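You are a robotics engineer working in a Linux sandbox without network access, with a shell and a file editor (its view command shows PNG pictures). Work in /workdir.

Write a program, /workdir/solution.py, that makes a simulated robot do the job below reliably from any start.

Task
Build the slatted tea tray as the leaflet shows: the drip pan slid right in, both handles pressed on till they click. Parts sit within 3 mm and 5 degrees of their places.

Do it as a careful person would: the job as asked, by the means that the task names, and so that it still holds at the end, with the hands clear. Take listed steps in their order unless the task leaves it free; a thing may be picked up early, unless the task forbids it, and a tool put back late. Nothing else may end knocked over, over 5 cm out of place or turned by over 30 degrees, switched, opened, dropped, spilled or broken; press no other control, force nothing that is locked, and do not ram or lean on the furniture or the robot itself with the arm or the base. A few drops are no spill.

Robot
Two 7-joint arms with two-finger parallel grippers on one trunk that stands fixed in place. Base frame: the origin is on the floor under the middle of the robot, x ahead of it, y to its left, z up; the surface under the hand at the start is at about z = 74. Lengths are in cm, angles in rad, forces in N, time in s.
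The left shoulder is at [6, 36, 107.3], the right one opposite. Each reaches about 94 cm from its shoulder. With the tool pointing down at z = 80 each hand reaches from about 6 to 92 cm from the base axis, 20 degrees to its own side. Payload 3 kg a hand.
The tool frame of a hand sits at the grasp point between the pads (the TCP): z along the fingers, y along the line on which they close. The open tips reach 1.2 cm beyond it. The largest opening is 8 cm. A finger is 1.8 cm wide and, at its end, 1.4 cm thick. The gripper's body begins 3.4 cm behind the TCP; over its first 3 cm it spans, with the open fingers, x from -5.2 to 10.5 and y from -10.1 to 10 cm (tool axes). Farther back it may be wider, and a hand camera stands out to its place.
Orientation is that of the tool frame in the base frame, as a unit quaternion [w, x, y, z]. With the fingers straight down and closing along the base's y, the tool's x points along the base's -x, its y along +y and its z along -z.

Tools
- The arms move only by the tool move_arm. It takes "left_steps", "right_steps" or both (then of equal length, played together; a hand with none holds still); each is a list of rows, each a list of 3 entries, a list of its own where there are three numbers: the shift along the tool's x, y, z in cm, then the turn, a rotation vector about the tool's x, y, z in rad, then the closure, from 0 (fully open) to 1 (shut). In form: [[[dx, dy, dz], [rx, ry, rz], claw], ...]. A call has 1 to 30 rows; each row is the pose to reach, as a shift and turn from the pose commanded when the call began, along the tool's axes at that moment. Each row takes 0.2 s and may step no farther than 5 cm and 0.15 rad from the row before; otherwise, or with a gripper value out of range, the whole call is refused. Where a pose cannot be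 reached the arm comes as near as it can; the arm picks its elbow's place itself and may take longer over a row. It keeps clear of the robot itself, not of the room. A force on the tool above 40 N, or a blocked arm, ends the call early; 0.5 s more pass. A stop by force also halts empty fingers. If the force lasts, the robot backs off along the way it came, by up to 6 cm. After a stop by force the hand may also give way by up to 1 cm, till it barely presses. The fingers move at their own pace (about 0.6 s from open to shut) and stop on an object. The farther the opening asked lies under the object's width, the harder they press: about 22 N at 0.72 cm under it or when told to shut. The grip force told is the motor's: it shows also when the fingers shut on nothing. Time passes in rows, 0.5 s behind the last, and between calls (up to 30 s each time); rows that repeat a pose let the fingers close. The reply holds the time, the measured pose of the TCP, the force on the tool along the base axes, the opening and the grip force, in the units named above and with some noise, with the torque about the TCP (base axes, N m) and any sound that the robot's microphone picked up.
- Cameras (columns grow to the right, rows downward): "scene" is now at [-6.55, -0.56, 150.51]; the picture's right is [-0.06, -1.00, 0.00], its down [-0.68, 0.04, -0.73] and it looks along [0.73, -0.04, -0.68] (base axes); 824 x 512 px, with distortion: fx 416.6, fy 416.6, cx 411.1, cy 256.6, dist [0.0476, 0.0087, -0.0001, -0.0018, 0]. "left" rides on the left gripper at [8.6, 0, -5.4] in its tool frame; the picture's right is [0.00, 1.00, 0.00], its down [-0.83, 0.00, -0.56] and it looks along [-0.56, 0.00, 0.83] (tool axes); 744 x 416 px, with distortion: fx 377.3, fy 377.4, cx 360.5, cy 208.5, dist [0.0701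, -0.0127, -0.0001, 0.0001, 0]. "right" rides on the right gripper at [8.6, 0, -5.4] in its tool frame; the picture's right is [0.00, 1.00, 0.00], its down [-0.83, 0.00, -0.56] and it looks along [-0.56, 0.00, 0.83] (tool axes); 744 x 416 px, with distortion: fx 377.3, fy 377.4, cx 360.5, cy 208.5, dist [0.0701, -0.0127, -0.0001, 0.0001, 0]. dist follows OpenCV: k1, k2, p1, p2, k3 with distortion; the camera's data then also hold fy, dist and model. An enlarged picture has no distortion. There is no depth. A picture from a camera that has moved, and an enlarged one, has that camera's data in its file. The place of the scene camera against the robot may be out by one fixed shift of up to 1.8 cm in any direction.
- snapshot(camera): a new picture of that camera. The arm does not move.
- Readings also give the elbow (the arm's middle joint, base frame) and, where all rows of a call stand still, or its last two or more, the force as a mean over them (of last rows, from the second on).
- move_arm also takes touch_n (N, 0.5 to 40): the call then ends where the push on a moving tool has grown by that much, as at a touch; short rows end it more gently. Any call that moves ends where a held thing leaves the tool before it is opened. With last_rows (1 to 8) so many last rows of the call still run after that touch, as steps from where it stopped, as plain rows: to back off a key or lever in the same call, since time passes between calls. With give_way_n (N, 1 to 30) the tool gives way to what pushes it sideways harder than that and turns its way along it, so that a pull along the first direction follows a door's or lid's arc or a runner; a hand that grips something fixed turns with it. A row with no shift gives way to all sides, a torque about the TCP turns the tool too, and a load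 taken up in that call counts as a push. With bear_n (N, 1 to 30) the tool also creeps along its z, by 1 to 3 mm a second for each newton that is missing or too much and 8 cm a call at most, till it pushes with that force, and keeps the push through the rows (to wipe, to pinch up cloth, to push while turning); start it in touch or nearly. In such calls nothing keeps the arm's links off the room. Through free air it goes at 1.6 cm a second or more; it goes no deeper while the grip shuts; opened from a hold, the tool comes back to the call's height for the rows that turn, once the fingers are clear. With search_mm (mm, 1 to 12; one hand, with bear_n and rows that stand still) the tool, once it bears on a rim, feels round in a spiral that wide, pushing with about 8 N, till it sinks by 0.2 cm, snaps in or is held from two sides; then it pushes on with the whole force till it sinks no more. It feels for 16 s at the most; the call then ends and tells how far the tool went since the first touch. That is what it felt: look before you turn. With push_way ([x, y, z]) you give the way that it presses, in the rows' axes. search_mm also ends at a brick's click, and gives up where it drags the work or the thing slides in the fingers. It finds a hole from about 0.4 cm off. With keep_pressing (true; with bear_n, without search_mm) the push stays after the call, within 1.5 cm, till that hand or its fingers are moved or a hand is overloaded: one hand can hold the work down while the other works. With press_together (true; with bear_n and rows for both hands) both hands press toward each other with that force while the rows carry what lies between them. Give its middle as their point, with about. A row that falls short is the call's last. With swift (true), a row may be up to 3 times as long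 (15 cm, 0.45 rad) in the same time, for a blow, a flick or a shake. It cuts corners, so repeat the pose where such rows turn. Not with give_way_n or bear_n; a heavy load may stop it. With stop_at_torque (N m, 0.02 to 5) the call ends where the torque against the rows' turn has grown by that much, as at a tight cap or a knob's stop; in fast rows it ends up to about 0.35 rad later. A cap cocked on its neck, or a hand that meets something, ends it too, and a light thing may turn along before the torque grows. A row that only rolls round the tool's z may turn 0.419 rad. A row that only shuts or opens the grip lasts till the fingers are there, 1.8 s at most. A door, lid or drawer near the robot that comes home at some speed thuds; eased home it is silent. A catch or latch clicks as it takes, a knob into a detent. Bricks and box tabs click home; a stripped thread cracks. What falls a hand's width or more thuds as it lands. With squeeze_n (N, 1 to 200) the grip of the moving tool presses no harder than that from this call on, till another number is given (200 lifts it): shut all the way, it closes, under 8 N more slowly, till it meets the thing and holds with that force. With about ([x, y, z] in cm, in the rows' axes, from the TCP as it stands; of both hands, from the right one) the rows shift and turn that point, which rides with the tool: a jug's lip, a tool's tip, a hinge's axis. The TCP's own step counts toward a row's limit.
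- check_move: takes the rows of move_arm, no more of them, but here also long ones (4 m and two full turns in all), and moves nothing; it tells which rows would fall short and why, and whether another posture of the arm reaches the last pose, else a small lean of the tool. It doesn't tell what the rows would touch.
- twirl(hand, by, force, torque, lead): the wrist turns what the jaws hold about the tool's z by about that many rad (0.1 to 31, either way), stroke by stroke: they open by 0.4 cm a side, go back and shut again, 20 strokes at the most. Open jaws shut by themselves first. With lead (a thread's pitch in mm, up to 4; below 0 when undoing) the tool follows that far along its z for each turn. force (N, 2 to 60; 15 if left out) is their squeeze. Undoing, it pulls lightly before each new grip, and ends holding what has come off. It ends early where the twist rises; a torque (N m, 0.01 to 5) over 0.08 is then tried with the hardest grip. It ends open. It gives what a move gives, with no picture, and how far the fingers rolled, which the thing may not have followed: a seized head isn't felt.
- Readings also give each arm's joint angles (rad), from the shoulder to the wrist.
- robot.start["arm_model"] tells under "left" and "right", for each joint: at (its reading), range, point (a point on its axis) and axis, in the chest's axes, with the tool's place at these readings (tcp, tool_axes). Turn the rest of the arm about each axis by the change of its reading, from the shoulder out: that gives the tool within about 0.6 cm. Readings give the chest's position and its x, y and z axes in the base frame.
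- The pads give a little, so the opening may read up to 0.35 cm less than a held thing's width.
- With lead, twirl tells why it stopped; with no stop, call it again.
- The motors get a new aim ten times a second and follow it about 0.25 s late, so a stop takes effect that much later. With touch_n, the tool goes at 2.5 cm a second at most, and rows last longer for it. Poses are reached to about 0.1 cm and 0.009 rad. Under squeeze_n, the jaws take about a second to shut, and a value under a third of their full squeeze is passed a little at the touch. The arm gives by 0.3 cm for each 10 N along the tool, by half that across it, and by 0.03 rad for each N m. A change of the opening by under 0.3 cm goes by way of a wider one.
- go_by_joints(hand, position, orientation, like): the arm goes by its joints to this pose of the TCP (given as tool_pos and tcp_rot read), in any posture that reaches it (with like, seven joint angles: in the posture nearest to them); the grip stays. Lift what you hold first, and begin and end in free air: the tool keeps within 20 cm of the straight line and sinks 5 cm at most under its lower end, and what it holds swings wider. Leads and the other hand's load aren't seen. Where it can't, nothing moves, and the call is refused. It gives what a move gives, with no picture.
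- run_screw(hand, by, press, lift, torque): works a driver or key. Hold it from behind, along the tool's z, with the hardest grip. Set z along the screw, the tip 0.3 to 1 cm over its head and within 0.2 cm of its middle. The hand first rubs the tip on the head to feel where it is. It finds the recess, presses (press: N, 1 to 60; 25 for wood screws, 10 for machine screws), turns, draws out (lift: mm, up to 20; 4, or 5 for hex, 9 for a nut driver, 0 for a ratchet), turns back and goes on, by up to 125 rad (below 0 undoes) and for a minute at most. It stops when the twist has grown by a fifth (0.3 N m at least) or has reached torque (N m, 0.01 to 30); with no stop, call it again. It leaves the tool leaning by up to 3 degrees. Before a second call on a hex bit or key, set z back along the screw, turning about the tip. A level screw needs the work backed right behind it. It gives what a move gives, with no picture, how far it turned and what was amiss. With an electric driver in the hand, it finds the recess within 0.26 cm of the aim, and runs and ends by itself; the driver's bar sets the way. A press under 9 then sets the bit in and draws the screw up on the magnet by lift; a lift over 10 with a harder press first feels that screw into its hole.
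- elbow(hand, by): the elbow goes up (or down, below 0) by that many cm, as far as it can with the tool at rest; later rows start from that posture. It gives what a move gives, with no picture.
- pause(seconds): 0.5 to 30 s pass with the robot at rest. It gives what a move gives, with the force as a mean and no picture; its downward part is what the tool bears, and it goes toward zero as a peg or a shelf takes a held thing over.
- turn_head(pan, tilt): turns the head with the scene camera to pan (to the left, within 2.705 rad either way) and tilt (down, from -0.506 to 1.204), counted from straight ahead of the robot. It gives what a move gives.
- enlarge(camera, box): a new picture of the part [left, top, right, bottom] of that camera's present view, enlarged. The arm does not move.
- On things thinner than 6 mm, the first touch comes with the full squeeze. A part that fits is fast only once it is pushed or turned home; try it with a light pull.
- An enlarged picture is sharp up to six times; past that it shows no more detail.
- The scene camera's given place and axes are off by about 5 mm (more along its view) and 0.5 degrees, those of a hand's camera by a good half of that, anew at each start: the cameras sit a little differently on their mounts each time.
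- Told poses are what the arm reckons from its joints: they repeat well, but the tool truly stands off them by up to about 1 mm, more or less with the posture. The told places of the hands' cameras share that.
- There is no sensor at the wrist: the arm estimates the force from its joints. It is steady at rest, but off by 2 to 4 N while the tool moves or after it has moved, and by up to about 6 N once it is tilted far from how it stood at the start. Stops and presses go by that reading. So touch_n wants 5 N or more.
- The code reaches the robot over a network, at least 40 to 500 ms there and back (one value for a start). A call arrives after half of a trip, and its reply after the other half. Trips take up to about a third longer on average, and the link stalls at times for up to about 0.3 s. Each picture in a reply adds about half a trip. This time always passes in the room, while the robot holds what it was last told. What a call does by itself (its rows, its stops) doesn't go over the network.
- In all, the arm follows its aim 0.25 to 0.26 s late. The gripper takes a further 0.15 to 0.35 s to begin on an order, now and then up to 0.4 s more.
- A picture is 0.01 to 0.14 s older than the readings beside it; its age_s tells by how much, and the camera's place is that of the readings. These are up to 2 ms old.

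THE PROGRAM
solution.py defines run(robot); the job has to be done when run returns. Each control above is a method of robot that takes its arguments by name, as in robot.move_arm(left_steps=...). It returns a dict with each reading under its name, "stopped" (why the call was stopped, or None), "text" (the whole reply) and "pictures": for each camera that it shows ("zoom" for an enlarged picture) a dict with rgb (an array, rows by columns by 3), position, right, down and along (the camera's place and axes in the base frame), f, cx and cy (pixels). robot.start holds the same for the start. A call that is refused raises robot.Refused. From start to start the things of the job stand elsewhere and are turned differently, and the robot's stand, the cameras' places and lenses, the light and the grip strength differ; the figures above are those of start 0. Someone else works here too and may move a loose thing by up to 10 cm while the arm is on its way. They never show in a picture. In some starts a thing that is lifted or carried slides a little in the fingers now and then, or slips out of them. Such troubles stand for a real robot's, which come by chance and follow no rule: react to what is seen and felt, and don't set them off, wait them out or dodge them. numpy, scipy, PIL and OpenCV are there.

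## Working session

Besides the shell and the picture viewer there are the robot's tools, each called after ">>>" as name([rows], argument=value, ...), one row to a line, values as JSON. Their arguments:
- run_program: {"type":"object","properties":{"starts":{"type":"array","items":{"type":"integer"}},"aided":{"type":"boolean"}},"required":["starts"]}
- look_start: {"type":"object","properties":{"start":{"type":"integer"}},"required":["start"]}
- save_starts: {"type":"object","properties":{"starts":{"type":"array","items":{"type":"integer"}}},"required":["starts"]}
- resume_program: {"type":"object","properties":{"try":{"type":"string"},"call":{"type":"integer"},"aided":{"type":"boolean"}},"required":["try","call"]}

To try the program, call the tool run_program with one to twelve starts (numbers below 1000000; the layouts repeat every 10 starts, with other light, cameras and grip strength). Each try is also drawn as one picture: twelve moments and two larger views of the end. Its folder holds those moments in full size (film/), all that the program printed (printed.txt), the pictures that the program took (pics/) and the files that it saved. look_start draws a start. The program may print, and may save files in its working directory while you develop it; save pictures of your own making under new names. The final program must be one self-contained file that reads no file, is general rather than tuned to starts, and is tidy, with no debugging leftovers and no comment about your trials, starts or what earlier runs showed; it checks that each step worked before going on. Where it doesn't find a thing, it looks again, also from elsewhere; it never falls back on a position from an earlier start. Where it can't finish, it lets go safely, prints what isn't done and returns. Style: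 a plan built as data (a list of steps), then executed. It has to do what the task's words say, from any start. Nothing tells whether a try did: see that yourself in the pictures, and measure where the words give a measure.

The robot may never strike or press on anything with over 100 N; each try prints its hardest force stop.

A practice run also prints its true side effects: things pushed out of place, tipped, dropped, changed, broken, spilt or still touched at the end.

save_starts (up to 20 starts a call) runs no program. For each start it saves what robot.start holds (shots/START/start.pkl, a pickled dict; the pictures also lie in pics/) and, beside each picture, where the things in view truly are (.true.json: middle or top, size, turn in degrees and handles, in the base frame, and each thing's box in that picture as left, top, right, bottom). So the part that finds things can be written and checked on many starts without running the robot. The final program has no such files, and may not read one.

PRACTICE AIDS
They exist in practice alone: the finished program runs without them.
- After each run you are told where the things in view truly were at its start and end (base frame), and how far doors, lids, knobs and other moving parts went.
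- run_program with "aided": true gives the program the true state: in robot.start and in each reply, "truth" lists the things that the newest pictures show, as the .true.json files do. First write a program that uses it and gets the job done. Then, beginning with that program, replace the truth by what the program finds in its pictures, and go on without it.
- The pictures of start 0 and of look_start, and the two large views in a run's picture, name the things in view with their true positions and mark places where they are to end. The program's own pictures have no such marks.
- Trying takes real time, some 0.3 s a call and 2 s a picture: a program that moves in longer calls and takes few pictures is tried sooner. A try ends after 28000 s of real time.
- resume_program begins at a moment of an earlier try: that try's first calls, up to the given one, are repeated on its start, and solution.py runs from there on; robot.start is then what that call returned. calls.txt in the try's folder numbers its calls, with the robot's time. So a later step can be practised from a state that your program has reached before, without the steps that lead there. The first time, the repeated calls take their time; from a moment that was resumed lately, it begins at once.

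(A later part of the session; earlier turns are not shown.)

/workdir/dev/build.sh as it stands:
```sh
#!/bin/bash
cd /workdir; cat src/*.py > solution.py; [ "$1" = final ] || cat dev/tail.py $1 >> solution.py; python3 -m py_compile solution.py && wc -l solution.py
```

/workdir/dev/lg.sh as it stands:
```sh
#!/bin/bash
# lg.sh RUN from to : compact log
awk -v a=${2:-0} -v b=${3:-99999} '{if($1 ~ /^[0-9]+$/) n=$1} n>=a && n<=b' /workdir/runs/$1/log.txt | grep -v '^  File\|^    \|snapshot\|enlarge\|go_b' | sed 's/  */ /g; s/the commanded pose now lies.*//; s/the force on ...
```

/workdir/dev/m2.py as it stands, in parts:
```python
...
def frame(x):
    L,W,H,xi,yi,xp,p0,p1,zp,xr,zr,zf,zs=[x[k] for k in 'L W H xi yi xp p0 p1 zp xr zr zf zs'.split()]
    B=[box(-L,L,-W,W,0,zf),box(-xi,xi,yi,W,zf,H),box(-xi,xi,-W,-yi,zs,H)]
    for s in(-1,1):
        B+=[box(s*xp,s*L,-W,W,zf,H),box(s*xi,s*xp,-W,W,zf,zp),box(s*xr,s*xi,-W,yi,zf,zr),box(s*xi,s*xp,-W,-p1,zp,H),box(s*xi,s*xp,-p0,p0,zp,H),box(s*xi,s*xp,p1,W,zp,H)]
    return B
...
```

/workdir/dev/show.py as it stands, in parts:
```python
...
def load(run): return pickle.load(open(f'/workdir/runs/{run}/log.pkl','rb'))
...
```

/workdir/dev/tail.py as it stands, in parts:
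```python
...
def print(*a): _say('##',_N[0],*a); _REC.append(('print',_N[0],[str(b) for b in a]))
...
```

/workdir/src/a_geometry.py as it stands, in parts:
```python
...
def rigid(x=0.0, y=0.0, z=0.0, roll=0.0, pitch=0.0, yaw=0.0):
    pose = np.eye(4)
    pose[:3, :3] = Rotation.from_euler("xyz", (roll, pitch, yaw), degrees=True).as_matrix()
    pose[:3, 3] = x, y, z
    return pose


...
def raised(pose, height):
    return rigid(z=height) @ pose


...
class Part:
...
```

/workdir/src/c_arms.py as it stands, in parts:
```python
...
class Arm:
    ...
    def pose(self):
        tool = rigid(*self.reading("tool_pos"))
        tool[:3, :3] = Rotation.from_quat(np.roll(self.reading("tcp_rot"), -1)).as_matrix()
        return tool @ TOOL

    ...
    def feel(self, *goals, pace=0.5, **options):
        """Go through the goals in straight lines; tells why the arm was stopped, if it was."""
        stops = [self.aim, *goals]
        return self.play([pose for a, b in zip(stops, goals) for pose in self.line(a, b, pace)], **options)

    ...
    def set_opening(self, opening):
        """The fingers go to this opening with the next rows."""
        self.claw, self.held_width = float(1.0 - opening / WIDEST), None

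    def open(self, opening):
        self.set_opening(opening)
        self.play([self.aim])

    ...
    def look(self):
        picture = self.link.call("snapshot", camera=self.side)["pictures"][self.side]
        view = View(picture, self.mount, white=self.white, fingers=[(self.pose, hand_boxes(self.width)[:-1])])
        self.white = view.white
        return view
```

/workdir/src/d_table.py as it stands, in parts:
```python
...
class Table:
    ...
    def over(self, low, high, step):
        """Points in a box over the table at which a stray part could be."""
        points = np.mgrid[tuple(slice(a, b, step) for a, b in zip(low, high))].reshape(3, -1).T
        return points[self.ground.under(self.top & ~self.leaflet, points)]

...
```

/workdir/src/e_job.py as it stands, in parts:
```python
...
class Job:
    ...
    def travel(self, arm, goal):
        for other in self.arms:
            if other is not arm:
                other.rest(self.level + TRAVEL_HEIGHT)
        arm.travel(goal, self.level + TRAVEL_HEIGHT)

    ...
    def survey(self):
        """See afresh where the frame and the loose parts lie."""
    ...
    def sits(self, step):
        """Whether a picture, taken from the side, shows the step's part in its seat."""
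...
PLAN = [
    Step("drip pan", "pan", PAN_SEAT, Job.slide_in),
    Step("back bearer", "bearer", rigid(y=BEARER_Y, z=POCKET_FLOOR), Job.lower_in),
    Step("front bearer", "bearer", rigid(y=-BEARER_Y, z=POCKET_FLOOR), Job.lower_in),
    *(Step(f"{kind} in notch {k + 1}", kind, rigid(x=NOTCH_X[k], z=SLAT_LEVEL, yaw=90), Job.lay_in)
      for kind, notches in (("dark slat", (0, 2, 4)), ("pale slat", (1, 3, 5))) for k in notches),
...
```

View /workdir/pics/a.png

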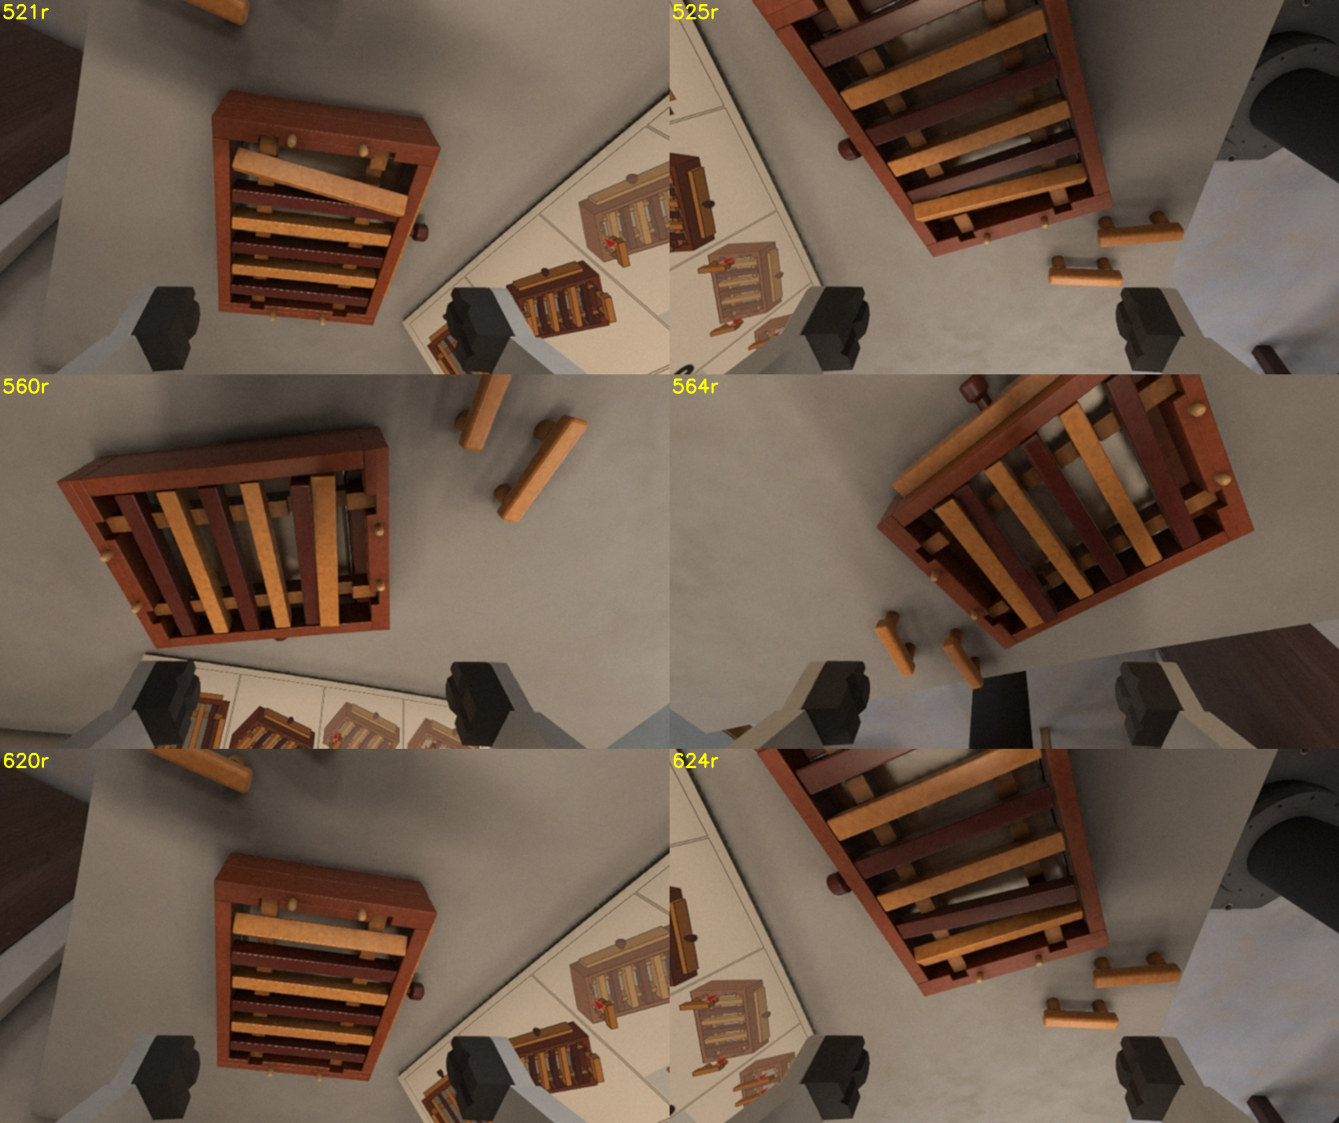

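```bash
cd /workdir && cat dev/crop.py; python3 dev/crop.py 3 0.8 024_start3:597:220,130,520,290 024_start3:620:220,130,520,290 024_start3:638:220,130,520,290 024_start3:626:230,80,530,240
```

```text
# usage: crop.py scale gamma RUN:n:l,t,r,b ... -> pics/a.png (side by side)
import sys; sys.path.insert(0,'dev')
from ov import *
sc,g=float(sys.argv[1]),float(sys.argv[2]);ims=[]
for a in sys.argv[3:]:
    run,n,b=a.split(':');l,t,r,bt=map(int,b.split(','));im=picture(run,rec(run),int(n))['rgb'][t:bt,l:r,::-1]
    im=(255*(im/255.)**g).astype(np.uint8);im=cv2.resize(im,None,fx=sc,fy=sc,interpolation=cv2.INTER_CUBIC);cv2.putText(im,n,(3,20),0,.7,(0,255,255),2);ims.append(im)
H=max(i.shape[0] for i in ims);cv2.imwrite('pics/a.png',np.hstack([np.pad(i,((0,H-i.shape[0]),(0,4),(0,0))) for i in ims]))
```

View /workdir/pics/a.png

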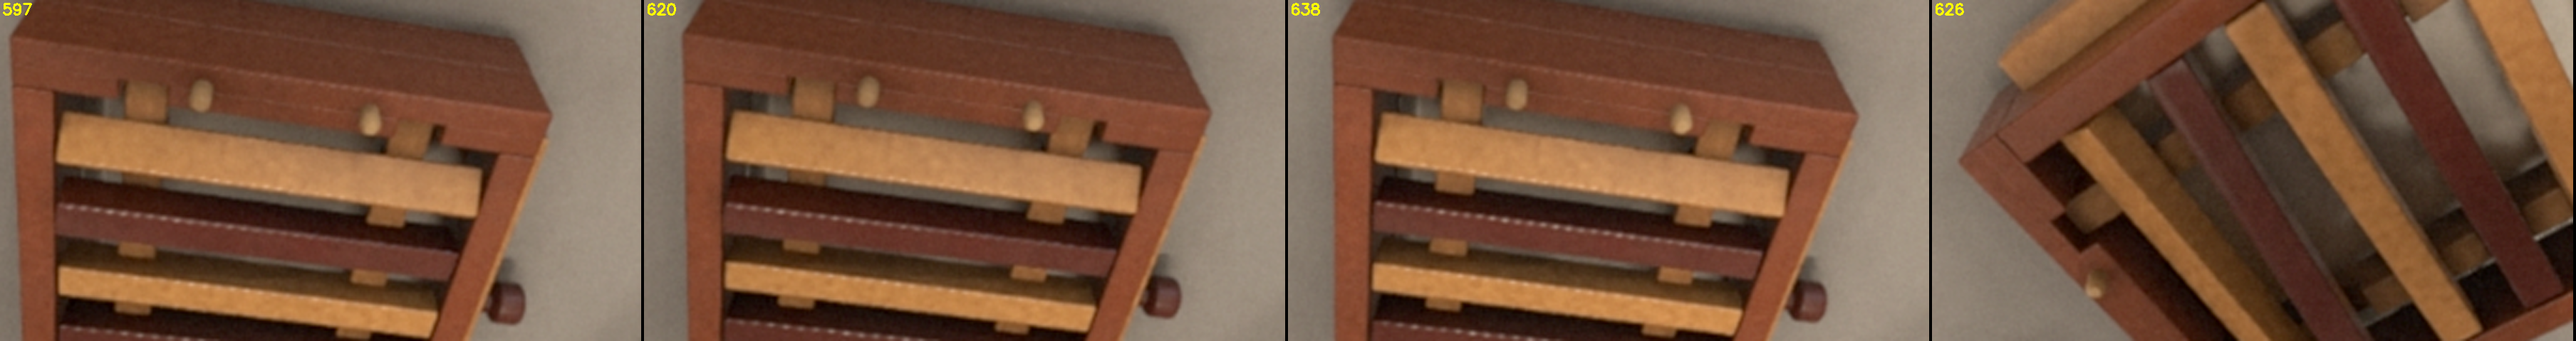

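```bash
cd /workdir && cat dev/x_wedge.py; grep -n "" runs/024_start3/calls.txt | sed -n '1,2p;$p'; grep -n "" runs/024_start3/calls.txt | sed -n '824,830p'; grep "bearings" runs/024_start3/log.txt; dev/lg.sh 024_start3 643 648 200 | grep -v "^ fit"
```

```text
def _job(robot,done):
    job=Job(robot,PLAN); job.level=74.07; job.scene_shift=(-0.3278296344750987, -0.05851143961094505, -1.6315620028879123)
    job.right.mount=np.array([[0.9999994360595126, -0.0007915409141309334, 0.0007080562391778469, 0.01952581512572615], [0.0007927346390673177, 0.9999982624129842, -0.0016872293277547042, 0.26696290588853355], [-0.0007067194978240797, 0.0016877896769649787, 0.9999983259553776, -0.22298240744223471], [0.0, 0.0, 0.0, 1.0]]); job.left.mount=rigid(*[0.23, -0.26, 0.23, 0.16, -0.02, 0.11])
    job.frame=Part('frame',np.array([[-0.13869865101200532, -0.9903346324386768, 0.0, 75.3345151367796], [0.9903346324386769, -0.13869865101200535, 0.0, -26.17135329661099], [0.0, 0.0, 0.9999999999999982, 74.07], [0.0, 0.0, 0.0, 1.0]])); job.done=PLAN[:done]; job.checked=job.frame.pose
    job.right.white,job.left.white=[np.array(w,np.float32) for w in [[0.1223149299621582, 0.1343088150024414], [0.08879661560058594, 0.1027517318725586]]]
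    return job

def _run(robot):
    job=_job(robot,8); arm=job.right; step=PLAN[8]; job.survey(); job.sits(step)
    for z,y in ((1.72,0.0),(1.62,0.0),(1.62,0.3)):
        seat=job.frame.pose@step.seat; inward=np.sign((job.frame.pose-seat)[:3,3]@seat[:3,Y])
        hand=min((seat@rigid(y=y*inward,z=z+TIP,yaw=a) for a in (0,180)),key=lambda p:abs(arm.twist(p)-20))
        arm.set_opening(3.2); job.travel(arm,raised(hand,2.5)); arm.feel(hand,pace=0.3,touch_n=8.0); arm.open(0.0); w=arm.width; arm.look()
        print('grip',z,y,w)
        if w>0.9:
            arm.move(raised(hand,0.3),pace=0.15); print('lifted',arm.width); arm.look()
            for dy in (0,-.2,.2,-.4):
                h=rigid(*(dy*inward*seat[:3,Y]))@hand; arm.move(raised(h,0.3),pace=0.15); arm.feel(h,pace=0.12,touch_n=6.0); print(dy,arm.width,(arm.pose-h)[2,3]); arm.move(raised(h,0.3),pace=0.15)
            arm.move(hand,pace=0.15)
        arm.open(max(1.65,w+0.45))
        if job.sits(step): break
1:1 1.3 s move_arm
2:2 3.0 s move_arm
850:850 1703.2 s go_by_joints
824:824 1646.6 s move_arm
825:825 1646.8 s snapshot
826:826 1649.7 s move_arm
827:827 1649.8 s snapshot
828:828 1656.9 s move_arm
829:829 1659.3 s move_arm
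830:830 1660.7 s move_arm
   bearings level 74.14 mount [ 0.07 -0.08 -0.7  -0.28 -0.03  0.01] [ 0.37  0.22 -0.48  0.02 -0.16  0.25] shift [-0.66 -0.68 -1.4 ] frame [ 75.66 -25.15  74.14   0.     0.   110.01]
643 r move 10 [ 79.34 -20.31 94.92 0.21 0.14 164.37] w 8.0 F [-2.4, 0.3, 1.3] t 1649.7 
## 644 moving: stray [ 73.6 -18.6 78.74] (0, array([ 73.59, -18.74, 77.95, 0. , -0.3 , 19.79])) 0.6020532847783632
645 r move 22 [ 73.42 -18.59 83.17 -0.13 -0.09 19.92] w 3.24 F [0.5, -1.3, 1.2] t 1656.9 
646 r move 9 {'touch_n': 8.0} [ 73.43 -18.65 80.7 -0.13 -0.09 19.92] w 3.24 F [-0.8, 0.4, 0.4] t 1659.3 
647 r move 1 [ 73.46 -18.64 80.79 -0.13 -0.09 19.92] w 0.0 F [-1.0, -0.4, 3.1] t 1660.7 
648 r move 1 [ 73.44 -18.67 80.71 -0.13 -0.09 19.92] w 0.43 F [-1.3, -0.7, 2.1] t 1662.3 
```

```bash
cd /workdir && cat > dev/mkjob.py <<'E'
# usage: mkjob.py RUN call -> prints a _job(robot) that restores the recorded state
import sys,pickle,re,numpy as np
run,n=sys.argv[1],int(sys.argv[2])
R=pickle.load(open(f'/workdir/runs/{run}/rec.pkl','rb')); s=[r for r in R if r[0]=='state' and r[1]<=n][-1][2]
b=[l for l in open(f'/workdir/runs/{run}/log.txt') if 'bearings' in l]
lm=[float(x) for x in re.findall(r'\[([^\]]*)\]',b[-1])[1].split()] if b else [0]*6
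print(f'''
def _job(robot,done={s['done']}):
    job=Job(robot,PLAN); job.level={float(s['level'])}; job.scene_shift={tuple(map(float,s['shift']))}
    job.right.mount=np.array({s['mount'].tolist()}); job.left.mount=rigid(*{lm})
    job.frame=Part('frame',np.array({s['frame'].tolist()})); job.done=PLAN[:done]; job.checked=job.frame.pose
    job.right.white,job.left.white=[np.array(w,np.float32) for w in {[w.tolist() for w in s['whites']]}]
    return job
''')
E
python3 dev/mkjob.py 024_start3 644 > dev/x_sweep.py; cat >> dev/x_sweep.py <<'E'
def _run(robot):
    job=_job(robot); arm=job.right; step=PLAN[8]; job.survey(); job.sits(step)
    seat=job.frame.pose@step.seat; inward=np.sign((job.frame.pose-seat)[:3,3]@seat[:3,Y])*seat[:3,Y]
    for z,side in ((1.75,-1),(1.68,-1),(1.68,1),(1.68,-1)):
        hand=job.over(step,z)
        arm.set_opening(3.2); job.travel(arm,raised(hand,2.5)); print(arm.feel(hand,pace=0.15,touch_n=8.0)); arm.look()
        print(arm.feel(rigid(*(2.0*side*inward))@hand,pace=0.15,touch_n=12.)); arm.look()
        if job.sits(step): break
E
dev/build.sh dev/x_sweep.py
```

```text
1891 solution.py
```

>>> resume_program(try="024_start3", call=827)

```text
start 3: the program ran to its end; ended at 1716 s after 41 calls; force stops 0; side effects: none; picture: runs/025_start3/film.png
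truly, at the start (base frame, cm): tea tray frame middle [81.0, -14.0, 77.1], turned -81.0 degrees; drip pan middle [82.8, -40.6, 75.3], turned -93.0 degrees; notched bearer middle [60.6, -24.2, 74.9], turned 116.0 degrees; notched bearer middle [68.9, -24.0, 74.9], turned 91.0 degrees; dark slat middle [84.3, 1.1, 74.8], turned -95.0 degrees; pale slat middle [60.2, 1.6, 74.8], turned -47.0 degrees; dark slat middle [82.4, 9.2, 74.8], turned 67.0 degrees; pale slat middle [64.4, 9.9, 74.8], turned -96.0 degrees; dark slat middle [80.3, 20.5, 74.8], turned -153.0 degrees; pale slat middle [63.4, 17.7, 74.8], turned -127.0 degrees; tray handle middle [64.8, -6.4, 75.5], turned -93.0 degrees; tray handle middle [60.5, -12.4, 75.5], turned -83.0 degrees; needle case middle [58.0, 40.5, 72.9], turned -85.0 degrees; wax tin middle [66.0, 41.5, 73.0], turned -90.0 degrees
truly, at the end (base frame, cm): tea tray frame middle [75.8, -25.3, 77.1], turned 110.0 degrees; drip pan middle [78.0, -24.6, 75.8], turned 110.0 degrees; notched bearer middle [79.7, -23.8, 77.5], turned 110.0 degrees; notched bearer middle [71.9, -26.6, 77.5], turned 110.0 degrees; dark slat middle [74.4, -21.3, 78.5], turned -70.0 degrees; pale slat middle [77.3, -29.1, 78.5], turned -70.0 degrees; dark slat middle [76.3, -26.5, 78.5], turned 110.0 degrees; pale slat middle [75.4, -23.9, 78.5], turned -70.0 degrees; dark slat middle [78.2, -31.8, 78.5], turned -70.0 degrees; pale slat middle [73.5, -18.7, 78.6], turned -70.0 degrees; tray handle middle [64.8, -6.4, 75.5], turned -93.0 degrees; tray handle middle [60.5, -12.4, 75.5], turned -83.0 degrees; tray leaflet middle [103.9, -15.0, 87.3], turned -90.0 degrees
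truly, parts that move: kit box inner wall turns from 90 (shut) to 0 (open) degrees: -0 at the start, -0 to -0 on the way, -0 at the end
11 None
13 None
19 None
21 None
27 None
29 None
35 None
37 None
```

```bash
cd /workdir && ls && wc -l src/*.py && cat dev/build.sh && ls dev runs | head -100
```

```text
__pycache__
dev
old
pics
runs
shots
solution.py
src
start0
  246 src/a_geometry.py
  471 src/b_vision.py
  194 src/c_arms.py
  249 src/d_table.py
  652 src/e_job.py
 1812 total
#!/bin/bash
cd /workdir; cat src/*.py > solution.py; [ "$1" = final ] || cat dev/tail.py $1 >> solution.py; python3 -m py_compile solution.py && wc -l solution.py
dev:
base0.py
build.sh
col.py
crop.py
fit0.py
kin.py
lay.py
lay2.py
lg.sh
m1.py
m2.py
m3.py
mkjob.py
ov.py
raw.py
res.py
show.py
sub.py
t2.py
t_cal.py
t_edge.py
t_held.py
t_held2.py
t_hook.py
t_plan.py
t_survey.py
t_turn.py
t_turn2.py
t_unknown.py
tail.py
x.pkl
x_drop.py
x_exp.py
x_handles.py
x_inspect.py
x_slat.py
x_sweep.py
x_wedge.py

runs:
002_start0
003_start0
004_start0
004_start1
004_start2
004_start3
004_start4
004_start5
004_start6
004_start7
004_start8
004_start9
005_start4
006_start4
007_start0
007_start1
008_start0
008_start1
008_start4
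008_start6
009_start0
009_start1
009_start4
010_start1
010_start4
010_start6
011_start11
011_start16
012_start20
012_start22
012_start23
012_start25
012_start27
012_start28
013_start30
013_start31
014_start30
014_start31
015_start40
015_start41
015_start42
015_start43
015_start44
015_start45
015_start46
015_start47
015_start48
015_start49
016_start45
017_start45
018_start51
018_start52
018_start53
018_start54
018_start56
018_start57
018_start58
018_start59
019_start52
```

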